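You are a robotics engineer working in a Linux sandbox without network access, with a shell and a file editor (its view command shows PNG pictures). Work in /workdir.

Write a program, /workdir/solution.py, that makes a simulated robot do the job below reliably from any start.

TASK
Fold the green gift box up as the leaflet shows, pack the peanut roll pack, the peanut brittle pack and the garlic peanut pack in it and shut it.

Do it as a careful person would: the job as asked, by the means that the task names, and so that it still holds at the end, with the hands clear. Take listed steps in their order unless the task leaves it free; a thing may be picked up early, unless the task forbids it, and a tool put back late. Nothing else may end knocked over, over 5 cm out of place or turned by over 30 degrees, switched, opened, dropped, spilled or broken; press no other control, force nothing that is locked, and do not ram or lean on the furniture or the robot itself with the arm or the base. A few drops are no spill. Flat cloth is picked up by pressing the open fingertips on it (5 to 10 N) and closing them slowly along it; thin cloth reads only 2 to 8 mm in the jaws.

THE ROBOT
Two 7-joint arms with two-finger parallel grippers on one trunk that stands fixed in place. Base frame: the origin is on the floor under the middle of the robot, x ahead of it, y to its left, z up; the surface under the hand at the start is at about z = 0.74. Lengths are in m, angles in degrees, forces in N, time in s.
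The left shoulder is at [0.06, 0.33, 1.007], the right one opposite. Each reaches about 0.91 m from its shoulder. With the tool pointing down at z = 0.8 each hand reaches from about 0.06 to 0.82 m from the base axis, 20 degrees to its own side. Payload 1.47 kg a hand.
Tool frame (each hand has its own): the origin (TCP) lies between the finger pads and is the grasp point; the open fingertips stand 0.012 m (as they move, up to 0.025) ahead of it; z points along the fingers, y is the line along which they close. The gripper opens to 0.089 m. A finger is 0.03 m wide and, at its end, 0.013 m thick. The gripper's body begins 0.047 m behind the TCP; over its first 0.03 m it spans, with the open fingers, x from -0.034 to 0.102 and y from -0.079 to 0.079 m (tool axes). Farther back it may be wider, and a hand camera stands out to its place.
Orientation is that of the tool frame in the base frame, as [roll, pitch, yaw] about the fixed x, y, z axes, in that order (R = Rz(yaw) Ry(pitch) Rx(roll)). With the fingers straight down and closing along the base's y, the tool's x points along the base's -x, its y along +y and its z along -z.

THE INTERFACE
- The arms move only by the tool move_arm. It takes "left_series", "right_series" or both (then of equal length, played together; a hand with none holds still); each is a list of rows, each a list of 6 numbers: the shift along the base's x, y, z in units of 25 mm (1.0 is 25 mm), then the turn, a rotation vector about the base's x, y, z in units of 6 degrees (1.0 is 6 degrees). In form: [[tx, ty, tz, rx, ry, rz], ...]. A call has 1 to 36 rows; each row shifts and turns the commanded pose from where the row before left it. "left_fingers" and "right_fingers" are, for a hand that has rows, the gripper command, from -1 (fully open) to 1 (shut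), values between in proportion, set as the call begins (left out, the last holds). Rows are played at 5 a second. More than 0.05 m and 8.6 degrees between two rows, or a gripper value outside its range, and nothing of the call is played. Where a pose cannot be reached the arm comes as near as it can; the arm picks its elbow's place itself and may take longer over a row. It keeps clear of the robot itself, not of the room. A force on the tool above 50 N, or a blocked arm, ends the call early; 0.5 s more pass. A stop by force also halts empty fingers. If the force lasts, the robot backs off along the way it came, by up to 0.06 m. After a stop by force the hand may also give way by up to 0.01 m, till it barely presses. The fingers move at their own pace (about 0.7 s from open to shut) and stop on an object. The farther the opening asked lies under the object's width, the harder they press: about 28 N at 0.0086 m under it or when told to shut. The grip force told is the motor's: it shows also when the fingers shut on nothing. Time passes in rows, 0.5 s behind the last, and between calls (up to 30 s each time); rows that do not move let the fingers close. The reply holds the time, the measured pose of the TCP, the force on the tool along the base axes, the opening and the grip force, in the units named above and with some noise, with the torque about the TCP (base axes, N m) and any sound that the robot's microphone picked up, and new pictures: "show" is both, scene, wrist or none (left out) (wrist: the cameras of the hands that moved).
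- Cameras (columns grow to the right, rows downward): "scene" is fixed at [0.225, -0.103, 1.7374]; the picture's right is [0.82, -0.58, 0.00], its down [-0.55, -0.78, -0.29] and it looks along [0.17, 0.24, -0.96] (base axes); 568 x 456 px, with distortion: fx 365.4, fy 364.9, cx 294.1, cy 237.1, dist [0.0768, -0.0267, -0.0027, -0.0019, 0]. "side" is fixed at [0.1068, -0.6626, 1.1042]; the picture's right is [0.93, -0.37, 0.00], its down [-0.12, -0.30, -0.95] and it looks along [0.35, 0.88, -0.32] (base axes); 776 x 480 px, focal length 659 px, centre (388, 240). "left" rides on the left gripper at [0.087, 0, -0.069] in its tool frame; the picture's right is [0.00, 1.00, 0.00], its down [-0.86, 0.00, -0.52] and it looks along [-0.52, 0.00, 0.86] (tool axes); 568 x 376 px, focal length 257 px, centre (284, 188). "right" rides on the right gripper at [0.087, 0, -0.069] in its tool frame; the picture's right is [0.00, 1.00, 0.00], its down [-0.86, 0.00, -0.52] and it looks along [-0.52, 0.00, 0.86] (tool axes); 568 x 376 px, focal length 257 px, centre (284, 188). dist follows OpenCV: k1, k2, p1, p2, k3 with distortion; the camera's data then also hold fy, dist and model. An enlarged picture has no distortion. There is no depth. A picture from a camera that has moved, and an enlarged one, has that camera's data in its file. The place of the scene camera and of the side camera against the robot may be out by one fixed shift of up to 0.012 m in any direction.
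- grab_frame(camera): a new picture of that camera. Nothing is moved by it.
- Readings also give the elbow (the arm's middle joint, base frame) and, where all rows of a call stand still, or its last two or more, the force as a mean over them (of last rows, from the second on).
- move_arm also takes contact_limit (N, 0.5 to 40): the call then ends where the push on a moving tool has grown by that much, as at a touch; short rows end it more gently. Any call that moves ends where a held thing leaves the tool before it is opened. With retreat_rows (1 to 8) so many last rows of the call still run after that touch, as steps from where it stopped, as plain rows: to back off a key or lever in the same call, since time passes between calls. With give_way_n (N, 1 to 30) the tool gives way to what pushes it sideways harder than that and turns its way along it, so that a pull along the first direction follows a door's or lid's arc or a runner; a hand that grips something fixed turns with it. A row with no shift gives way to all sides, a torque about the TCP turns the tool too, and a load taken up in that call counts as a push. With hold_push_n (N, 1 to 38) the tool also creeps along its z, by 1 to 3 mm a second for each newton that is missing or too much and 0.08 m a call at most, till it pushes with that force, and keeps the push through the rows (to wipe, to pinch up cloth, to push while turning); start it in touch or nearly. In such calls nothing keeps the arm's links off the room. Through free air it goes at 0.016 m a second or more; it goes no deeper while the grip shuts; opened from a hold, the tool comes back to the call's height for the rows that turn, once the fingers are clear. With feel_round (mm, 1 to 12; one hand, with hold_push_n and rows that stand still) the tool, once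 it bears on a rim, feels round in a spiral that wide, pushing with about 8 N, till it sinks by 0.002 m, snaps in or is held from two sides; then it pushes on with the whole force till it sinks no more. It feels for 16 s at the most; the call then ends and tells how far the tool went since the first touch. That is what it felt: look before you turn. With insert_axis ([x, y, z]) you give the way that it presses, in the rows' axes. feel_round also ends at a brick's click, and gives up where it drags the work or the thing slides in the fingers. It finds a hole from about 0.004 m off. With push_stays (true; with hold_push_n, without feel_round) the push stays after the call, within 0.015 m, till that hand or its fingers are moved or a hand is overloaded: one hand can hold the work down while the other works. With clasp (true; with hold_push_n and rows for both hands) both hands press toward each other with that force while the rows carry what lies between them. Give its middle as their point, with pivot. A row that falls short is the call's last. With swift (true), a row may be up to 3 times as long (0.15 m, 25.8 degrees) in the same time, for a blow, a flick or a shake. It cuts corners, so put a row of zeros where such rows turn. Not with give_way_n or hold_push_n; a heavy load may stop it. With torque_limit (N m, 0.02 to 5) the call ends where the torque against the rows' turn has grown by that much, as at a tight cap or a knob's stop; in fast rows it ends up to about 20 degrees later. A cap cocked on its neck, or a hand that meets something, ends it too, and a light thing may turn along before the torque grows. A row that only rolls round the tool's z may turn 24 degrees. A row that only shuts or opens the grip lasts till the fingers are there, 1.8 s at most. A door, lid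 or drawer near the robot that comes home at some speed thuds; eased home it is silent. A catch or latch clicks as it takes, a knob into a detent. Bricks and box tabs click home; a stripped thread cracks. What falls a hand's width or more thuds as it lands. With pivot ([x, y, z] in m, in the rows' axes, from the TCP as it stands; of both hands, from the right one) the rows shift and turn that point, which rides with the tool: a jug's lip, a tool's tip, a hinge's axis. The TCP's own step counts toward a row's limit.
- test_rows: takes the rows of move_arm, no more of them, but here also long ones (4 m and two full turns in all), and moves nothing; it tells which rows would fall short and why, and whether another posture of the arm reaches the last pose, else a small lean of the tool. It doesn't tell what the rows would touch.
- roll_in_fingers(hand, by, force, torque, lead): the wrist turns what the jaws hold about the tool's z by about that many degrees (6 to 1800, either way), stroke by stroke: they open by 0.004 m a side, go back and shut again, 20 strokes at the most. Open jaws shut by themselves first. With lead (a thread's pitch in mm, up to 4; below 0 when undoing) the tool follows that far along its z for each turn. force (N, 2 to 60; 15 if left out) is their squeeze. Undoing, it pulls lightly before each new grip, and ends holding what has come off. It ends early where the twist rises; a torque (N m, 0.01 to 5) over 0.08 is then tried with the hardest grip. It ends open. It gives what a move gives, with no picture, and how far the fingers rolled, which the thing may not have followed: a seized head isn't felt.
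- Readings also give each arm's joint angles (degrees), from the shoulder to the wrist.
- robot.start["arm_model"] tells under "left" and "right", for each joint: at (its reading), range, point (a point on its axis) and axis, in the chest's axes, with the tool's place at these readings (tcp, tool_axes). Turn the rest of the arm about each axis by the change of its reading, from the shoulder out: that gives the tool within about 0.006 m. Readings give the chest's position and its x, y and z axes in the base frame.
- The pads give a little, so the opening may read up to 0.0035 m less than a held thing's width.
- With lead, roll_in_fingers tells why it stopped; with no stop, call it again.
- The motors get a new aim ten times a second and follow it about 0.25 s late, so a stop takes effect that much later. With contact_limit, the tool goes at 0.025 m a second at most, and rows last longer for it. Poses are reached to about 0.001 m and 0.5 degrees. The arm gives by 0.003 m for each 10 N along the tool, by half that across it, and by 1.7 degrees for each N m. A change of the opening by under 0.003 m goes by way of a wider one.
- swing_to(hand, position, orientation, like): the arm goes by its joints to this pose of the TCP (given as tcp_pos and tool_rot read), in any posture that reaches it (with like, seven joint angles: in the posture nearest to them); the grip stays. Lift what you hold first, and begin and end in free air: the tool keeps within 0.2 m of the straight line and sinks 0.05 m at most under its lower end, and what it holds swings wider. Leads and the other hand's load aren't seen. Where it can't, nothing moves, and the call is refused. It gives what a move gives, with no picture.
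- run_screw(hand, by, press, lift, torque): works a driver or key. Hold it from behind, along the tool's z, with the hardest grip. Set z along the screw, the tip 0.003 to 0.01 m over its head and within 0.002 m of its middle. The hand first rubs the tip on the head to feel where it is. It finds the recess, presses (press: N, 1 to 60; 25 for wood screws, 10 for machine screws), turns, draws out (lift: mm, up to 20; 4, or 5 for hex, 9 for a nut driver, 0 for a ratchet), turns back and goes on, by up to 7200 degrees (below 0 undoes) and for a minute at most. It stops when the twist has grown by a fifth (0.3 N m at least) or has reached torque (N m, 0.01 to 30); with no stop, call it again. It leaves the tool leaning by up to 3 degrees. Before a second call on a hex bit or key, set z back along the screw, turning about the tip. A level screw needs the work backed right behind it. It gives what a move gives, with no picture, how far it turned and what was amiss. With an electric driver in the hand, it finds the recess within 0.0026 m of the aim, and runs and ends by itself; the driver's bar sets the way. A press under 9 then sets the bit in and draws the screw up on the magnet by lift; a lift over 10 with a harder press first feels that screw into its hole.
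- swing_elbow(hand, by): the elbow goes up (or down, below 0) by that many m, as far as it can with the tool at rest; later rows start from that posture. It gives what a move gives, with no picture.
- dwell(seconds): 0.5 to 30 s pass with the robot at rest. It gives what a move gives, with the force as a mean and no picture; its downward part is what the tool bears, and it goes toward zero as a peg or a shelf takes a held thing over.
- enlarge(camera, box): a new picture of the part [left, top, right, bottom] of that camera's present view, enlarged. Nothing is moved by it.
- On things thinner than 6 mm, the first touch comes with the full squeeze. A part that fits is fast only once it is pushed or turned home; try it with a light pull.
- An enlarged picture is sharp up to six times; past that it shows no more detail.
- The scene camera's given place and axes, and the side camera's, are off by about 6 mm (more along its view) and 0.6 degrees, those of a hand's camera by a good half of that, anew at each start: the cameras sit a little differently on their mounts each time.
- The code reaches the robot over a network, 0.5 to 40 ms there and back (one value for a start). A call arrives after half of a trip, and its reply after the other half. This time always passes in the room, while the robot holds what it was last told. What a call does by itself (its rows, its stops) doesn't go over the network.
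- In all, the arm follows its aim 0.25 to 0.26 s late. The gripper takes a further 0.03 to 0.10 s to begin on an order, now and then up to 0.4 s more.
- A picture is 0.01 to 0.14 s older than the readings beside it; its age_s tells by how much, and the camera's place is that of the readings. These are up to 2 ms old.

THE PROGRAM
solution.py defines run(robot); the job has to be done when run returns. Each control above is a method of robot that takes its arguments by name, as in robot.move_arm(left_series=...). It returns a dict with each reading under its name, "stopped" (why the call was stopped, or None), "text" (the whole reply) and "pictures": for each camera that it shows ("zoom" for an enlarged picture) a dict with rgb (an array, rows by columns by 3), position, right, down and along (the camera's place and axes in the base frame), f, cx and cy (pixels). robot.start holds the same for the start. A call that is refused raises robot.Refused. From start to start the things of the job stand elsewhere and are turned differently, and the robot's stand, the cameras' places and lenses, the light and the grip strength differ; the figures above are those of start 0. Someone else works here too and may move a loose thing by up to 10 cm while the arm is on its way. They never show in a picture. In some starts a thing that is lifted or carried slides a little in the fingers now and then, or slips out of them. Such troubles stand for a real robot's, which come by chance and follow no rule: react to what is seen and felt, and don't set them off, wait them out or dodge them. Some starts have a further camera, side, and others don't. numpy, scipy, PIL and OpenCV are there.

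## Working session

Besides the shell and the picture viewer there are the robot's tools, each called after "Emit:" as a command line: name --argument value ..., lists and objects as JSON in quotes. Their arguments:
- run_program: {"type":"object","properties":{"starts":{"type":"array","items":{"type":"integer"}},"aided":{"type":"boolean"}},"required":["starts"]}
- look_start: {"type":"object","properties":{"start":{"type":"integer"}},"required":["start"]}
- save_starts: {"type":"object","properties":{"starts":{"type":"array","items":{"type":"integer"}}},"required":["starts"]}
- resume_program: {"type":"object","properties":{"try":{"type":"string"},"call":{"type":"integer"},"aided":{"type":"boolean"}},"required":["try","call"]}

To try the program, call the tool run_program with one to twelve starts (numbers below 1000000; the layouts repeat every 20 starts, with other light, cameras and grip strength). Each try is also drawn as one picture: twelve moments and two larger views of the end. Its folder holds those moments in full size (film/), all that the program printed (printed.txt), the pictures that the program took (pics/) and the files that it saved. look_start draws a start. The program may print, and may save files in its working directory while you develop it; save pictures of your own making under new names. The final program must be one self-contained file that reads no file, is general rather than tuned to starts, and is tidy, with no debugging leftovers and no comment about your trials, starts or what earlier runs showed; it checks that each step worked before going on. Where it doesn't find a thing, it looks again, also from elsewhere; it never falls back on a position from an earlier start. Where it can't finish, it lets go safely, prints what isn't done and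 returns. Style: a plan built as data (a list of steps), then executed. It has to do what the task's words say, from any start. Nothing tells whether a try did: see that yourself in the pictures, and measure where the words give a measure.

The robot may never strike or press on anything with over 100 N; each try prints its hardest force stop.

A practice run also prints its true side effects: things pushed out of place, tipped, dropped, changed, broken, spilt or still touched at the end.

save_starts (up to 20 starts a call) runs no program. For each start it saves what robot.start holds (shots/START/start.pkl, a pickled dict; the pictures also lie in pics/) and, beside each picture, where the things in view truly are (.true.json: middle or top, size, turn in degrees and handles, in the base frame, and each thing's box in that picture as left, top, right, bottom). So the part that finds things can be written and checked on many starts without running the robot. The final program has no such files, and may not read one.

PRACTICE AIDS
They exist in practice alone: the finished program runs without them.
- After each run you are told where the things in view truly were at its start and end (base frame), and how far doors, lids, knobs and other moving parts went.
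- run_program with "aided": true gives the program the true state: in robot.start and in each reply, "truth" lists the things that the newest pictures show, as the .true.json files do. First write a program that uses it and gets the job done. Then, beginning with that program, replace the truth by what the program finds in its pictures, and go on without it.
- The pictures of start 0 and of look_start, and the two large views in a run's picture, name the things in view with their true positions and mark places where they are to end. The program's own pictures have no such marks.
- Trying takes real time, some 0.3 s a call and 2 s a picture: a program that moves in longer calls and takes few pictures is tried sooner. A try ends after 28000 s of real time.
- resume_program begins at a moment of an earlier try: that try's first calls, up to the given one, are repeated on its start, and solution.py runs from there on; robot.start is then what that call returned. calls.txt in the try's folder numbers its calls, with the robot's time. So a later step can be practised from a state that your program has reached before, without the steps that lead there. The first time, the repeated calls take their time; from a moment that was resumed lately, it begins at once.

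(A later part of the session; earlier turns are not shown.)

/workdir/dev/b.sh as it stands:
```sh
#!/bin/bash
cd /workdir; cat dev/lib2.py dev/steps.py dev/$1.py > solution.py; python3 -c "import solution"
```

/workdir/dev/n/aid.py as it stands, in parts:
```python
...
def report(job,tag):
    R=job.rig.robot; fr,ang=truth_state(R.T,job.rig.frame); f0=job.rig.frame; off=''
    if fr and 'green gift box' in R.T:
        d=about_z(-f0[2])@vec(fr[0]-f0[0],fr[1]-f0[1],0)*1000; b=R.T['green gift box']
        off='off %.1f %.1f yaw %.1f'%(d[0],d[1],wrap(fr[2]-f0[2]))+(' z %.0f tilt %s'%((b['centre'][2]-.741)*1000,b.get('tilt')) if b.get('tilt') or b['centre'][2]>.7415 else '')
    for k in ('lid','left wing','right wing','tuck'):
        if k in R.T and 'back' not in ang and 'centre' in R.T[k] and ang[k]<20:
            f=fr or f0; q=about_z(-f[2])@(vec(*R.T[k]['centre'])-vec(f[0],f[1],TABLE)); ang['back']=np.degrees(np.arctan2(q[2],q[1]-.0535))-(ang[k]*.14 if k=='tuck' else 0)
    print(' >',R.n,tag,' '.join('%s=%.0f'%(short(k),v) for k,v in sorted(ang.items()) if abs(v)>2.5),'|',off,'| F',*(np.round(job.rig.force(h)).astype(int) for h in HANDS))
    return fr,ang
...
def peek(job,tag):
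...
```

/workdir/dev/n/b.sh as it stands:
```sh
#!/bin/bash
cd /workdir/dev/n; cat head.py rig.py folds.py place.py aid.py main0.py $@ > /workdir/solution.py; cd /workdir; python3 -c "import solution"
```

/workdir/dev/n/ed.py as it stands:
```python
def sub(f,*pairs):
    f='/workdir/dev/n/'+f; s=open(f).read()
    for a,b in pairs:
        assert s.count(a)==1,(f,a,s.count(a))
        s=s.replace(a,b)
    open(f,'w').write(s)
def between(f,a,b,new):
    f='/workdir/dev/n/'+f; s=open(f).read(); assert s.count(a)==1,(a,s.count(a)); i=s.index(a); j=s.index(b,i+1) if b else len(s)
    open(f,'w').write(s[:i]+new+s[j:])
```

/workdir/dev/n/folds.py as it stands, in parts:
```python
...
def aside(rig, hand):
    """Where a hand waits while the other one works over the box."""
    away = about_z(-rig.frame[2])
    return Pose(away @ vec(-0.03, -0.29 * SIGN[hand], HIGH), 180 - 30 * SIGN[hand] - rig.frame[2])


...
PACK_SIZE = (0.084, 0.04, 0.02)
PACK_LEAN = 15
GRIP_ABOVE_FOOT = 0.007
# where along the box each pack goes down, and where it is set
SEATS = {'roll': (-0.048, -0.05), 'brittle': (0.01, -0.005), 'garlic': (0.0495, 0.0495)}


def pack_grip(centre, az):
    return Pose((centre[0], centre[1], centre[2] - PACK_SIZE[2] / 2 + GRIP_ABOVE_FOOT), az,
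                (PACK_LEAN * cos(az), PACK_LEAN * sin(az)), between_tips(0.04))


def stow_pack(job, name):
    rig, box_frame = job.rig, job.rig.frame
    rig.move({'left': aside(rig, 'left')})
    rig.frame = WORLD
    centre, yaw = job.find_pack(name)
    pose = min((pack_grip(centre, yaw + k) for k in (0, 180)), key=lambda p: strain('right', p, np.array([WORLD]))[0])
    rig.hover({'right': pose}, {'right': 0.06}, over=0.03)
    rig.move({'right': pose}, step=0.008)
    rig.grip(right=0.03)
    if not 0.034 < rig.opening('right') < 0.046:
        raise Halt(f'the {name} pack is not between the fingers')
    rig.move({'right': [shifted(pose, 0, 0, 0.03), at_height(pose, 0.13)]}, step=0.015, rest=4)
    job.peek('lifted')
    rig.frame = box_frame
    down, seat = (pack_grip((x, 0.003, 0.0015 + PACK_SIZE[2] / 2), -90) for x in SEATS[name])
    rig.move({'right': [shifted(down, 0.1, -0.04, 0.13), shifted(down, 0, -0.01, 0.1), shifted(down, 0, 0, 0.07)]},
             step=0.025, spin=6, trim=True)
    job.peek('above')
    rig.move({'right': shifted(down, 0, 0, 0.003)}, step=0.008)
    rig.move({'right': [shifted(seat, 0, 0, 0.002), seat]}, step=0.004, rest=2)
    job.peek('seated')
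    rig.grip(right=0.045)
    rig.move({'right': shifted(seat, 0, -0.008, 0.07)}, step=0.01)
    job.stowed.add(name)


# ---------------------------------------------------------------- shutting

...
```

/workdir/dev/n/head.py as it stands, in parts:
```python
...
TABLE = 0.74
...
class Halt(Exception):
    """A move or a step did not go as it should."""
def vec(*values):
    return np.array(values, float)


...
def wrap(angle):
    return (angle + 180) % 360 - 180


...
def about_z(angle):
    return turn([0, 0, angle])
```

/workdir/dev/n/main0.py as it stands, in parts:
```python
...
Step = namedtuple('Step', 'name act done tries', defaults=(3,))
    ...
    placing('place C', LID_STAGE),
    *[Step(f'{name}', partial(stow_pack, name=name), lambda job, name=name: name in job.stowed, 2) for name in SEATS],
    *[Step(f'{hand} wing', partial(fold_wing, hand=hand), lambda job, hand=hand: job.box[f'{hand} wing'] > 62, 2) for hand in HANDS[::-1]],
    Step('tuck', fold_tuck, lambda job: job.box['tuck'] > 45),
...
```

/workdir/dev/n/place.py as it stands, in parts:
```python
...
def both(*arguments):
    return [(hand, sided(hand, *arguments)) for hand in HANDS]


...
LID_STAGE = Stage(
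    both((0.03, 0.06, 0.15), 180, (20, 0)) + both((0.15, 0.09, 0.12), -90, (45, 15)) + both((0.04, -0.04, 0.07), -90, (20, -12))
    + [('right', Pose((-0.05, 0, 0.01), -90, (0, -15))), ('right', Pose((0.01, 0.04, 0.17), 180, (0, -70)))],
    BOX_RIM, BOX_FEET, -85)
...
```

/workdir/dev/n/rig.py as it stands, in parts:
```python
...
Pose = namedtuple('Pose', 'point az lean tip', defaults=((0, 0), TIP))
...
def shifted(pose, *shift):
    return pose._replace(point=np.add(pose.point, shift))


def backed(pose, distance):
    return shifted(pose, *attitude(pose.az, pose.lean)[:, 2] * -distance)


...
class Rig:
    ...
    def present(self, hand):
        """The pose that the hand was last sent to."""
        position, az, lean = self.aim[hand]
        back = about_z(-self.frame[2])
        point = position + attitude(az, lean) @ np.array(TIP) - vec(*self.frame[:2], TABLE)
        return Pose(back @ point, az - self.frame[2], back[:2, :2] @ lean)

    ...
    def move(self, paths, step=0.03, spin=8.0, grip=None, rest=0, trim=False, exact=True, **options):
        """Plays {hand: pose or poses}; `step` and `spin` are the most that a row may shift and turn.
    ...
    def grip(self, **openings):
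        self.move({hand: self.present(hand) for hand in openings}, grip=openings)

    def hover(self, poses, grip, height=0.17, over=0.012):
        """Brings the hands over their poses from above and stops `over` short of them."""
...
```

Emit:
resume_program --try "051_start8" --call 443 --aided true

```text
start 8: the program ran to its end; ended at 740 s after 47 calls; force stops 1, the hardest at 50 N; side effects: none; picture: runs/052_start8/film.png
truly, at the start (base frame, m): green gift box middle [0.563, 0.14, 0.741], turned -26.0 degrees; peanut roll pack middle [0.61, -0.249, 0.754], turned 152.0 degrees; green gift box inside top [0.564, 0.144, 0.742], turned -26.0 degrees; peanut brittle pack middle [0.569, -0.32, 0.754], turned 149.0 degrees; garlic peanut pack middle [0.527, -0.391, 0.754], turned 146.0 degrees; green gift box left front ear middle [0.425, 0.118, 0.741], turned to -0.0 degrees (shut 90.0, open 0.0); green gift box left outer wall middle [0.453, 0.194, 0.741], turned to -0.0 degrees (shut 90.0, open 0.0); green gift box left wall top middle [0.426, 0.207, 0.741], turned to 0.0 degrees (shut 90.0, open 0.0); green gift box left inner wall middle [0.398, 0.221, 0.741], turned to 0.0 degrees (shut 90.0, open 0.0); green gift box front wall middle [0.527, 0.067, 0.741], turned to 0.0 degrees (shut 90.0, open 0.0); green gift box left back ear middle [0.496, 0.263, 0.741], turned to 0.0 degrees (shut 90.0, open 0.0); snack tray middle [0.569, -0.32, 0.746], turned 150.0 degrees; green gift box back wall middle [0.599, 0.214, 0.741], turned to -0.0 degrees (shut 90.0, open 0.0); green gift box left lid wing middle [0.54, 0.334, 0.741], turned to 0.0 degrees (shut 90.0, open 0.0); green gift box right front ear middle [0.63, 0.017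, 0.741], turned to -0.0 degrees (shut 90.0, open 0.0); green gift box lid middle [0.635, 0.286, 0.741], turned to -0.0 degrees (shut 90.0, open 0.0)
truly, at the end (base frame, m): green gift box middle [0.575, 0.093, 0.741], turned -104.0 degrees; peanut roll pack middle [0.61, -0.249, 0.754], turned 152.0 degrees; green gift box inside top [0.579, 0.092, 0.742], turned -104.0 degrees; peanut brittle pack middle [0.569, -0.32, 0.754], turned 149.0 degrees; garlic peanut pack middle [0.527, -0.391, 0.754], turned 146.0 degrees; green gift box right lid wing middle [0.641, -0.033, 0.844], turned to 0.1 degrees (shut 90.0, open 0.0); green gift box tuck flap middle [0.691, 0.064, 0.916], turned to 6.1 degrees (shut 90.0, open 0.0); green gift box left inner wall middle [0.611, 0.238, 0.808], turned to 25.1 degrees (shut 90.0, open 0.0); green gift box right front ear middle [0.512, 0.006, 0.773], turned to 68.1 degrees (shut 90.0, open 0.0); green gift box left front ear middle [0.561, 0.196, 0.773], turned to 75.3 degrees (shut 90.0, open 0.0); green gift box right inner wall middle [0.533, -0.075, 0.761], turned to 82.7 degrees (shut 90.0, open 0.0); green gift box left wall top middle [0.608, 0.226, 0.781], turned to 0.8 degrees (shut 90.0, open 0.0); green gift box left lid wing middle [0.692, 0.173, 0.844], turned to 0.1 degrees (shut 90.0, open 0.0); green gift box right back ear middle [0.592, -0.011, 0.774], turned to 74.5 degrees (shut 90.0, open 0.0); green gift box lid middle [0.666, 0.07, 0.843], turned to -0.3 degrees (shut 90.0, open 0.0); green gift box front wall middle [0.516, 0.108, 0.768], turned to 74.8 degrees (shut 90.0, open 0.0)
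truly, parts that move: green gift box left front ear turns from 90 (shut) to 0 (open) degrees: -0 at the start, -0 to 99.1 on the way, 75.3 at the end; green gift box left outer wall turns from 90 (shut) to 0 (open) degrees: -0 at the start, -0 to 93.5 on the way, 41.9 at the end; green gift box left wall top turns from 90 (shut) to 0 (open) degrees: 0 at the start, 0 to 10.1 on the way, 0.8 at the end; green gift box left inner wall turns from 90 (shut) to 0 (open) degrees: 0 at the start, 0 to 48.1 on the way, 25.1 at the end; green gift box front wall turns from 90 (shut) to 0 (open) degrees: 0 at the start, 0 to 92 on the way, 74.8 at the end; green gift box left back ear turns from 90 (shut) to 0 (open) degrees: 0 at the start, 0 to 97.5 on the way, 74.3 at the end; green gift box back wall turns from 90 (shut) to 0 (open) degrees: -0 at the start, -0 to 71.4 on the way, 68.6 at the end; green gift box left lid wing turns from 90 (shut) to 0 (open) degrees: 0 at the start, 0 to 0.1 on the way, 0.1 at the end
 > 8 resume back=69 LFE=75 LI=25 RBE=74 RFE=68 RI=83 RT=-39 tuck=6 | off 0.2 -0.0 yaw 0.1 | F [-1  0  0] [0 0 0]
   !! 10 right hand out of reach, approached as far as the arm can: row 5 (row 5: the arm is stretched; short by 0.032 m and 0.0 degrees)
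   !! 11 right hand out of reach, approached as far as the arm can: row 1 (row 1: the arm is stretched; short by 0.025 m and 0.0 degrees)
  HALT tuck a pose is out of reach [-257. -102.  287.] [ 54.  61. 269.] [ 1. -0.  0.] [ 0. -1. -0.] [ -82.   42.  104.  101.  -40.   90. -125.] [ 24.  59.  49.  21. -42. 106. -36.]
 > 13 halt back=69 front=75 LBE=74 LI=25 RBE=74 RFE=68 RI=83 tuck=6 | off -0.0 0.0 yaw -0.0 | F [1 0 0] [ 0 -1  0]
 > 21 tuck back=69 front=75 LFE=75 LI=25 RBE=74 RFE=68 RI=83 tuck=6 | off -0.0 -0.1 yaw 0.0 | F [0 1 0] [0 1 0]
   !! 23 right hand out of reach, approached as far as the arm can: row 5 (row 5: the arm is stretched; short by 0.034 m and 0.0 degrees)
   !! 24 right hand out of reach, approached as far as the arm can: row 1 (row 1: the arm is stretched; short by 0.025 m and 0.0 degrees)
  HALT tuck a pose is out of reach [-257. -103.  286.] [ 56.  61. 271.] [-1. -1. -0.] [0. 0. 0.] [ -82.   42.  104.  101.  -40.   90. -126.] [ 24.  58.  47.  22. -40. 106. -36.]
 > 26 halt back=69 front=75 LBE=74 LI=25 RBE=74 RFE=68 RI=83 tuck=6 | off 0.0 0.1 yaw -0.0 | F [-1 -1  0] [0 0 0]
 > 34 tuck back=69 front=75 LFE=75 LI=25 RBE=74 RFE=68 RI=83 tuck=6 | off 0.0 0.0 yaw 0.0 | F [0 0 0] [1 0 0]
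   !! 36 right hand out of reach, approached as far as the arm can: row 5 (row 5: the arm is stretched; short by 0.031 m and 0.0 degrees)
   !! 37 right hand out of reach, approached as far as the arm can: row 1 (row 1: the arm is stretched; short by 0.027 m and 0.0 degrees)
  HALT tuck a pose is out of reach [-257. -101.  288.] [ 55.  60. 273.] [ 1.  0. -0.] [-0. -0. -0.] [ -82.   42.  104.  101.  -40.   90. -126.] [ 25.  57.  39.  21. -33. 105. -37.]
 > 39 halt back=69 front=75 LBE=74 LI=25 RBE=74 RFE=68 RI=83 tuck=6 | off 0.0 0.1 yaw -0.0 | F [1 0 0] [0 0 0]
 > 47 tuck back=69 front=75 LFE=75 LI=25 RBE=74 RFE=68 RI=83 tuck=6 | off 0.0 0.0 yaw 0.0 | F [ 0  0 -1] [0 0 0]
GIVE UP tuck 47
```

```bash
cd /workdir/dev/n; cat > /tmp/e1.py <<'EOF'
from ed import *
sub('folds.py',("PACK_LEAN = 15","PACK_LEAN = 8"),
("""# where along the box each pack goes down, and where it is set
SEATS = {'roll': (-0.048, -0.05), 'brittle': (0.01, -0.005), 'garlic': (0.0495, 0.0495)}
""","""SEATS = {'roll': -0.044, 'brittle': 0.044, 'garlic': 0.0}
"""))
between('folds.py',"    down, seat = (pack_grip","# ---------------------------------------------------------------- shutting",'''    # Beside a side wall the hand leans away from it, so that its knuckles pass over the wall.
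    x = SEATS[name]
    seat = pack_grip((x, 0.003, 0.0015 + PACK_SIZE[2] / 2 + 0.07 * abs(x)), -90)._replace(lean=(-200 * x, -PACK_LEAN))
    rig.move({'right': [shifted(seat, 0.1 - x, -0.05, 0.13), shifted(seat, 0, -0.012, 0.1), shifted(seat, 0, 0, 0.068)]},
             step=0.025, spin=6, trim=True)
    job.peek('above')
    if not rig.move({'right': shifted(seat, 0, 0, 0.008)}, step=0.005, contact_limit=4):
        rig.move({'right': shifted(seat, 0, 0, -0.001)}, step=0.002, contact_limit=3)
    job.peek('seated')
    rig.grip(right=0.046)
    rig.move({'right': backed(rig.present('right'), 0.075)}, step=0.01)
    job.stowed.add(name)


def part_packs(job):
    """Opens the fingers between the two outer packs, to make room for the third."""
    rig = job.rig
    between = Pose((0, 0.003, 0.008), -90, (0, -PACK_LEAN))
    rig.hover({'right': backed(between, 0.06), 'left': aside(rig, 'left')}, {'right': 0}, over=0)
    if rig.move({'right': between}, step=0.005, contact_limit=4):
        raise Halt('the fingers do not pass between the packs')
    for opening in (0.02, 0.035, 0.049):
        rig.grip(right=opening)
    rig.move({'right': backed(between, 0.075)}, step=0.012, grip={'right': 0.04})
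    job.stowed.add('room')


''')
sub('main0.py',("""    *[Step(f'{name}', partial(stow_pack, name=name), lambda job, name=name: name in job.stowed, 2) for name in SEATS],
""","""    *[Step(f'{name}', partial(stow_pack, name=name) if name != 'room' else part_packs, lambda job, name=name: name in job.stowed, 2) for name in ('roll','brittle','room','garlic')],
"""))
sub('place.py',("('right', Pose((0.01, 0.04, 0.17), 180, (0, -70)))]","('right', Pose((0.01, 0.07, 0.155), 180, (0, -95))),\n       ('right', Pose((0.01, 0.08, 0.24), 180))]"),
("both((0.04, -0.04, 0.07), -90, (20, -12))","both((0.03, -0.04, 0.07), -90, (28, -12))"),("Pose((-0.05, 0, 0.01), -90, (0, -15))","Pose((-0.044, 0, 0.01), -90, (9, -8))"))
sub('aid.py',("    for k in ('lid','left wing'","    packs=[(k.split()[-2][0],np.round(about_z(-f0[2])@(vec(*t['centre'])-vec(f0[0],f0[1],TABLE))*1000).astype(int).tolist(),round(wrap(t['yaw']-f0[2])%180),t['tilt']) for k,t in R.T.items() if k.endswith('pack') and np.hypot(t['centre'][0]-f0[0],t['centre'][1]-f0[1])<.1]\n    if packs and tag in('roll','brittle','room','garlic','shut','tuck'): off+=' '+str(packs)\n    for k in ('lid','left wing'"))
EOF
PYTHONPATH=. python3 /tmp/e1.py; cat > /tmp/r.py <<'EOF'
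FIRST='left side'; RESUME={'front':70,'back':64,'left inner':24}
PEEK=('atop','over','pinched','pressed','seated','tuck','lid','guide','home','let','halt')
EOF
./b.sh /tmp/r.py;  python3 plantest.py | cut -c1-20,120-
```

```text
 0 (0.47 0.22   19)   -90) c30 r25 2.6s
 1 (0.33 0.21 -109) (0.49 0.09  -80) c6 r0 | w(0.49 0.06  -95) c11 r1 2.8s
 2 (0.41 0.30  -94) w(0.53 0.14  -75) c4 r1 | w(0.46 0.13  -85) c87 r12 2.8s
 3 (0.40 0.20  -76) w(0.47 -0.02  -95) c1 r0 | c2 r0 2.4s
 4 (0.46 0.09 -110) 02  -90) c1 r0 2.7s
 5 (0.47 0.12  -73) 
 6 (0.43 0.17  -49) 
 7 (0.41 0.18  -23) (0.46 0.06  -90) c9 r1 | c12 r1 3.2s
 8 (0.56 0.14  -26) 
 9 (0.54 0.12  -52) 0 r0 | w(0.49 0.01  -90) c1 r0 2.9s
10 (0.40 0.12  -27) 
11 (0.38 0.04  -56) 
12 (0.44 0.21   27) 4 r0 | w(0.49 0.06  -90) c8 r2 2.7s
13 (0.38 -0.01 -121) c0 r0 | c1 r0 3.0s
14 (0.39 0.30  -46) 4 r0 | w(0.47 0.10  -95) c28 r1 2.7s
15 (0.42 0.14  -35) 
16 (0.37 0.06  -79) 
17 (0.36 0.29  -78)  w(0.53 0.19  -70) c6 r0 | w(0.45 0.16  -95) c129 r22 2.7s
18 (0.44 0.18 -114) 0 r0 | w(0.48 0.07  -80) c7 r0 2.9s
19 (0.45 0.22  -35)  c5 r0 | w(0.46 0.14  -90) c93 r13 2.8s
```

Emit:
resume_program --try "048_start8" --call 184 --aided true

```text
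start 8: the program ran to its end; ended at 438 s after 50 calls; force stops 0; side effects: none; picture: runs/053_start8/film.png
truly, at the start (base frame, m): green gift box middle [0.563, 0.14, 0.741], turned -26.0 degrees; peanut roll pack middle [0.61, -0.249, 0.754], turned 152.0 degrees; green gift box inside top [0.564, 0.144, 0.742], turned -26.0 degrees; peanut brittle pack middle [0.569, -0.32, 0.754], turned 149.0 degrees; garlic peanut pack middle [0.527, -0.391, 0.754], turned 146.0 degrees; green gift box left front ear middle [0.425, 0.118, 0.741], turned to -0.0 degrees (shut 90.0, open 0.0); green gift box left outer wall middle [0.453, 0.194, 0.741], turned to -0.0 degrees (shut 90.0, open 0.0); green gift box left wall top middle [0.426, 0.207, 0.741], turned to 0.0 degrees (shut 90.0, open 0.0); green gift box left inner wall middle [0.398, 0.221, 0.741], turned to 0.0 degrees (shut 90.0, open 0.0); green gift box front wall middle [0.527, 0.067, 0.741], turned to 0.0 degrees (shut 90.0, open 0.0); green gift box left back ear middle [0.496, 0.263, 0.741], turned to 0.0 degrees (shut 90.0, open 0.0); snack tray middle [0.569, -0.32, 0.746], turned 150.0 degrees; green gift box back wall middle [0.599, 0.214, 0.741], turned to -0.0 degrees (shut 90.0, open 0.0); green gift box left lid wing middle [0.54, 0.334, 0.741], turned to 0.0 degrees (shut 90.0, open 0.0); green gift box right front ear middle [0.63, 0.017, 0.741], turned to -0.0 degrees (shut 90.0, open 0.0); green gift box lid middle [0.635, 0.286, 0.741], turned to -0.0 degrees (shut 90.0, open 0.0)
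truly, at the end (base frame, m): green gift box middle [0.543, 0.06, 0.741], turned -90.0 degrees; peanut roll pack middle [0.61, -0.249, 0.754], turned 152.0 degrees; green gift box inside top [0.547, 0.06, 0.742], turned -90.0 degrees; peanut brittle pack middle [0.569, -0.32, 0.754], turned 149.0 degrees; garlic peanut pack middle [0.527, -0.391, 0.754], turned 146.0 degrees; green gift box left lid wing middle [0.642, 0.167, 0.842], turned to 0.1 degrees (shut 90.0, open 0.0); green gift box right lid wing middle [0.643, -0.046, 0.842], turned to 0.1 degrees (shut 90.0, open 0.0); green gift box tuck flap middle [0.671, 0.061, 0.912], turned to 6.2 degrees (shut 90.0, open 0.0); green gift box left inner wall middle [0.543, 0.213, 0.779], turned to 82.6 degrees (shut 90.0, open 0.0); green gift box left front ear middle [0.5, 0.157, 0.774], turned to 76.2 degrees (shut 90.0, open 0.0); green gift box right front ear middle [0.5, -0.037, 0.774], turned to 73.8 degrees (shut 90.0, open 0.0); green gift box left back ear middle [0.587, 0.157, 0.775], turned to 74.7 degrees (shut 90.0, open 0.0); green gift box lid middle [0.642, 0.061, 0.841], turned to 0.6 degrees (shut 90.0, open 0.0); green gift box right back ear middle [0.587, -0.037, 0.775], turned to 74.7 degrees (shut 90.0, open 0.0); green gift box left wall top middle [0.543, 0.212, 0.75], turned to 1.4 degrees (shut 90.0, open 0.0); green gift box left outer wall middle [0.543, 0.182, 0.746], turned to 9.1 degrees (shut 90.0, open 0.0)
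truly, parts that move: green gift box left front ear turns from 90 (shut) to 0 (open) degrees: -0 at the start, -0 to 87.1 on the way, 76.2 at the end; green gift box left outer wall turns from 90 (shut) to 0 (open) degrees: -0 at the start, -0 to 52.9 on the way, 9.1 at the end; green gift box left wall top turns from 90 (shut) to 0 (open) degrees: 0 at the start, 0 to 11.3 on the way, 1.4 at the end; green gift box left inner wall turns from 90 (shut) to 0 (open) degrees: 0 at the start, 0 to 144 on the way, 82.6 at the end; green gift box front wall turns from 90 (shut) to 0 (open) degrees: 0 at the start, 0 to 70.4 on the way, 68.1 at the end; green gift box left back ear turns from 90 (shut) to 0 (open) degrees: 0 at the start, 0 to 83.1 on the way, 74.7 at the end; green gift box back wall turns from 90 (shut) to 0 (open) degrees: -0 at the start, -0 to 65.2 on the way, 65.2 at the end; green gift box left lid wing turns from 90 (shut) to 0 (open) degrees: 0 at the start, 0 to 0.1 on the way, 0.1 at the end
 > 8 resume back=66 LBE=75 LFE=76 LI=25 RBE=75 RFE=74 tuck=6 | off 0.2 0.2 yaw 0.0 | F [1 1 1] [-1  0  0]
 > 22 left side back=66 LBE=75 LFE=76 LI=78 LO=10 RBE=75 RFE=74 tuck=6 | off -0.9 0.0 yaw 0.0 | F [ 0 -1  0] [ 0  0 -1]
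 > 36 left side back=66 LBE=75 LFE=76 LI=80 LO=10 RBE=75 RFE=74 tuck=6 | off 0.0 1.0 yaw 0.0 | F [ 0  0 -1] [0 0 0]
 > 50 left side back=66 LBE=75 LFE=76 LI=83 LO=9 RBE=75 RFE=74 tuck=6 | off -0.5 0.0 yaw 0.0 | F [0 0 0] [1 0 0]
GIVE UP left side 50
```

```bash
cd /workdir; ls; ls dev/n; wc -l dev/n/*.py; cat dev/n/b.sh; cat dev/n/head.py dev/n/rig.py
```

```text
dev
pics
runs
shots
solution.py
start0
v
aid.py
b.sh
ed.py
folds.py
head.py
main0.py
model.py
place.py
plantest.py
rectify.py
rig.py
   73 dev/n/aid.py
    9 dev/n/ed.py
  496 dev/n/folds.py
   48 dev/n/head.py
  132 dev/n/main0.py
   31 dev/n/model.py
  126 dev/n/place.py
   28 dev/n/plantest.py
   15 dev/n/rectify.py
  258 dev/n/rig.py
 1216 total
#!/bin/bash
cd /workdir/dev/n; cat head.py rig.py folds.py place.py aid.py main0.py $@ > /workdir/solution.py; cd /workdir; python3 -c "import solution"
"""Folds the gift box as its leaflet shows, packs the three snack packs and shuts the lid.

Lengths are in m and angles in degrees. The box frame has its origin on the table under the middle of the
box's floor, x toward the box's right side and y toward its lid.
"""
import re
from collections import namedtuple
from functools import partial

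import cv2
import numpy as np
from scipy import ndimage
from scipy.spatial.transform import Rotation

TABLE = 0.74
HANDS = ('left', 'right')
SIGN = {'left': -1, 'right': 1}
OTHER = {'left': 'right', 'right': 'left'}


class Halt(Exception):
    """A move or a step did not go as it should."""


def vec(*values):
    return np.array(values, float)


def sin(angle):
    return np.sin(np.radians(angle))


def cos(angle):
    return np.cos(np.radians(angle))


def wrap(angle):
    return (angle + 180) % 360 - 180


def turn(vector):
    return Rotation.from_rotvec(vector, degrees=True).as_matrix()


def about_z(angle):
    return turn([0, 0, angle])


# ---------------------------------------------------------------- hands

# point: where `tip` (a point in the tool frame) goes; az: the side that the camera is on;
# lean: which way the wrist leans, and how far
TIP = (0, 0, 0.0244)
Pose = namedtuple('Pose', 'point az lean tip', defaults=((0, 0), TIP))
WORLD = (0.0, 0.0, 0.0)
FULL_OPENING = 0.0889
MIDDLE_AZ = {'left': -35.0, 'right': -325.0}
SHOULDER = {hand: vec(0.06, -0.33 * s, 1.007 - TABLE) for hand, s in SIGN.items()}
EASY_POSTURE = [-55, 35, 70, 115, -35, 65]
HIGH = 0.28
SHORT = 'a pose is out of reach'
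TIP_CORNERS = np.array([(x, y, z) for x in (-0.015, 0.015)
                        for y, z in ((-0.0075, 0), (0.0075, 0), (-0.013, -0.0044), (0.013, -0.0044))])


def reach_of_tips(opening):
    """How far the fingertips stand ahead of the TCP."""
    return float(np.interp(opening, [0, 0.011, 0.022, 0.04, 0.055, 0.07, 0.08, 0.089],
                           [0.0244, 0.0249, 0.0248, 0.0238, 0.022, 0.0187, 0.0158, 0.0122]))


def between_tips(opening):
    return 0, 0, reach_of_tips(opening)


def attitude(az, lean):
    return turn([-lean[1], lean[0], 0]) @ about_z(az) @ np.diag([1.0, -1, -1])


def wrist_roll(hand, az, ahead, left):
    """About what the last joint reads when the hand is that far ahead and to the left of its shoulder."""
    roll = az - np.degrees(np.arctan2(left, ahead))
    return roll if hand == 'left' else -360 - roll


def sided(hand, point, az=-90, lean=(0, 0), tip=TIP):
    """A pose given for the right hand, mirrored if the hand is the left one."""
    s = SIGN[hand]
    return Pose((s * point[0], point[1], point[2]), az if s > 0 else 180 - az, (s * lean[0], lean[1]),
                (tip[0], s * tip[1], tip[2]))


def touching(point, normal, az, lean):
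    """The shut fingertips against a card whose middle plane goes through the point."""
    normal = np.asarray(normal, float)
    ahead = np.max(TIP_CORNERS @ attitude(az, lean).T @ -normal)
    return Pose(np.asarray(point) + normal * (ahead + 0.00075), az, lean)


def shifted(pose, *shift):
    return pose._replace(point=np.add(pose.point, shift))


def backed(pose, distance):
    return shifted(pose, *attitude(pose.az, pose.lean)[:, 2] * -distance)


def at_height(pose, height):
    return pose._replace(point=(pose.point[0], pose.point[1], height))


class Rig:
    """Moves the hands through poses given in `frame` (x, y, yaw) and keeps the last readings."""

    def __init__(self, robot):
        self.robot, self.reply = robot, robot.start
        self.frame = WORLD
        self.clicks, self.trail = 0, []
        self.openings = dict.fromkeys(HANDS, FULL_OPENING)
        self.aim = {hand: (None, MIDDLE_AZ[hand], None) for hand in HANDS}
        for hand in HANDS:
            self.take_measured(hand)

    def call(self, control, **arguments):
        try:
            self.reply = getattr(self.robot, control)(**arguments)
        except self.robot.Refused as refusal:
            raise Halt(f'{control} was refused: {refusal}') from refusal
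        self.clicks += sum(line.count('click') for line in self.reply['text'].split('\n') if 'heard' in line)
        return self.reply

    def tool(self, hand):
        return (np.array(self.reply[hand + '_tcp_pos']),
                Rotation.from_euler('xyz', self.reply[hand + '_tool_rot'], degrees=True).as_matrix())

    def take_measured(self, hand):
        """Makes the measured pose the one that the next move starts from."""
        position, axes = self.tool(hand)
        up = -axes[:, 2]
        across = np.hypot(up[0], up[1])
        lean = up[:2] / max(across, 1e-9) * np.degrees(np.arctan2(across, up[2]))
        side = turn([lean[1], -lean[0], 0]) @ axes[:, 0]
        near = self.aim[hand][1]
        self.aim[hand] = (position, near + wrap(np.degrees(np.arctan2(side[1], side[0])) - near), lean)

    def force(self, hand):
        return about_z(-self.frame[2]) @ np.array(self.reply[hand + '_ft_force'])

    def opening(self, hand):
        return self.reply[hand + '_gripper_width']

    def measured(self, hand, tip=TIP):
        position, axes = self.tool(hand)
        return about_z(-self.frame[2]) @ (position + axes @ np.array(tip) - vec(*self.frame[:2], TABLE))

    def present(self, hand):
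        """The pose that the hand was last sent to."""
        position, az, lean = self.aim[hand]
        back = about_z(-self.frame[2])
        point = position + attitude(az, lean) @ np.array(TIP) - vec(*self.frame[:2], TABLE)
        return Pose(back @ point, az - self.frame[2], back[:2, :2] @ lean)

    def _in_base(self, hand, pose):
        axes = about_z(self.frame[2])
        az = MIDDLE_AZ[hand] + wrap(pose.az + self.frame[2] - MIDDLE_AZ[hand])
        return (vec(*self.frame[:2], TABLE) + axes @ np.asarray(pose.point, float), az,
                axes[:2, :2] @ np.asarray(pose.lean, float), np.asarray(pose.tip, float))

    def _track(self, paths, step, spin):
        """The aims row by row; both hands reach their n-th pose together."""
        track, legs = {hand: [self.aim[hand]] for hand in paths}, []
        for leg in range(max(map(len, paths.values()))):
            ends, count = {}, 1
            for hand, path in paths.items():
                position, az, lean = track[hand][-1]
                goal, goal_az, goal_lean, tip = self._in_base(hand, path[min(leg, len(path) - 1)])
                start = position + attitude(az, lean) @ tip
                ends[hand] = (start, az, lean, goal, goal_az, goal_lean, tip)
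                count = max(count, np.linalg.norm(goal - start) / step,
                            np.linalg.norm(goal - attitude(goal_az, goal_lean) @ tip - position) / 0.04,
                            (abs(goal_az - az) + np.linalg.norm(goal_lean - lean)) / spin)
            count = int(np.ceil(count - 1e-6))
            legs += [leg] * count
            for hand, (start, az, lean, goal, goal_az, goal_lean, tip) in ends.items():
                for k in np.arange(1, count + 1) / count:
                    now_az, now_lean = az + k * (goal_az - az), lean + k * (goal_lean - lean)
                    track[hand].append((start + k * (goal - start) - attitude(now_az, now_lean) @ tip,
                                        now_az, now_lean))
        return track, legs

    @staticmethod
    def _row(before, after):
        swing = Rotation.from_matrix(attitude(*after[1:]) @ attitude(*before[1:]).T).as_rotvec(degrees=True)
        return [float(value) for value in np.r_[(after[0] - before[0]) / 0.025, swing / 6]]

    def _play(self, track, grip, **options):
        """One call along the aims; returns how many rows were done and, if not all, why."""
        count = len(next(iter(track.values()))) - 1
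        series = {hand + '_series': [self._row(aims[i], aims[i + 1]) for i in range(count)]
                  for hand, aims in track.items()}
        fingers = {hand + '_fingers': float(np.clip(1 - 2 * opening / FULL_OPENING, -1, 1))
                   for hand, opening in grip.items()}
        reply = self.call('move_arm', **series, **fingers, **options)
        self.openings.update(grip)
        trouble = reply['stopped'] or (SHORT if 'out of reach' in reply['text'] else None)
        rows = [int(row) for row in re.findall(r'(?:in|can:) row (\d+)', reply['text'])]
        done = min(rows + [count]) - 1 if trouble else count
        for hand, aims in track.items():
            self.aim[hand] = aims[done]
            if trouble:
                self.take_measured(hand)
        return done, trouble

    def move(self, paths, step=0.03, spin=8.0, grip=None, rest=0, trim=False, exact=True, **options):
        """Plays {hand: pose or poses}; `step` and `spin` are the most that a row may shift and turn.

        `rest` still rows at the end give a mean force, and `trim` takes out the arm's error in free air.
        Returns whether a contact limit ended the move.
        """
        paths = {hand: [path] if isinstance(path, Pose) else list(path) for hand, path in paths.items()}
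        track, legs = self._track(paths, step, spin)
        for _ in range(max(rest, 2 * trim)):
            legs.append(legs[-1])
            for aims in track.values():
                aims.append(aims[-1])
        for first in range(0, len(legs), 36):
            part, before = {hand: aims[first:first + 37] for hand, aims in track.items()}, dict(self.openings)
            done, trouble = self._play(part, grip or {}, **options)
            self.trail.append(({hand: aims[:done + 1] for hand, aims in part.items()}, before))
            if not trouble:
                continue
            if 'left the tool' in trouble:
                remaining = {hand: path[min(legs[first + done], len(path) - 1):] for hand, path in paths.items()}
                return self.move(remaining, step, spin, None, rest, trim, exact, **options)
            if trouble != SHORT and 'contact_limit' in options:
                return True
            if trouble != SHORT or exact:
                raise Halt(trouble)
            return False
        if trim:
            for hand in paths:
                self.take_measured(hand)
        return False

    def retrace(self):
        """Backs out of a step the way the hands came, opening them wherever they had closed."""
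        while self.trail:
            track, openings = self.trail.pop()
            grip = {hand: openings[hand] for hand in track if openings[hand] > self.openings[hand]}
            _, trouble = self._play({hand: ([self.aim[hand]] + aims[::-1])[:37] for hand, aims in track.items()}, grip)
            if trouble and 'left the tool' not in trouble:
                self.trail.clear()

    def grip(self, **openings):
        self.move({hand: self.present(hand) for hand in openings}, grip=openings)

    def hover(self, poses, grip, height=0.17, over=0.012):
        """Brings the hands over their poses from above and stops `over` short of them."""
        for hand, pose in poses.items():
            here = self.present(hand)
            if here.point[2] > HIGH - 0.02 and abs(self._in_base(hand, pose)[1] - self.aim[hand][1]) > 75:
                self.swing(hand, Pose(here.point, pose.az))
        self.move({hand: at_height(pose, max(height, pose.point[2] + over)) for hand, pose in poses.items()},
                  step=0.04, grip=grip, exact=False)
        self.move({hand: shifted(pose, 0, 0, over) for hand, pose in poses.items()}, trim=True)

    def swing(self, hand, pose):
        """Goes to a pose high above the table by the joints, in a posture with the elbow up and outward."""
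        point, az, lean, tip = self._in_base(hand, pose)
        axes = attitude(az, lean)
        roll = wrist_roll(hand, az, *(point - SHOULDER[hand])[:2])
        self.call('swing_to', hand=hand, position=(point - axes @ tip).tolist(),
                  like=EASY_POSTURE + [float(np.clip(roll + 28, -170, 170))],
                  orientation=Rotation.from_matrix(axes).as_euler('xyz', degrees=True).tolist())
        self.aim[hand] = (point, az, lean)
        self.take_measured(hand)
        self.trail.clear()

    def gather(self, poses):
        """Brings the open hands to poses high above the table, with both arms in an easy posture."""
        self.withdraw(*poses)
        paths = {}
        for hand, pose in poses.items():
            here = self.present(hand)
            far = abs(self._in_base(hand, pose)[1] - self.aim[hand][1]) > 75
            paths[hand] = Pose(pose.point, here.az) if far else pose
        self.move(paths, step=0.04, exact=False, grip=dict.fromkeys(poses, FULL_OPENING))
        for hand, pose in poses.items():
            joints = self.reply[hand + '_joint angles']
            astray = np.linalg.norm(self.measured(hand) - pose.point) > 0.02
            if paths[hand] is not pose or astray or joints[1] < 10 or abs(joints[0] + 55) > 65:
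                self.swing(hand, pose)
        self.trail.clear()

    def withdraw(self, *hands, height=0.17):
        """Draws the fingers straight back and lifts the hands."""
        paths = {}
        for hand in hands:
            pose = self.present(hand)
            if pose.point[2] < height - 0.005:
                back = backed(pose, 0.03)
                paths[hand] = [back, at_height(back, max(height, back.point[2]))]
        if paths:
            self.move(paths, step=0.02, exact=False)
```

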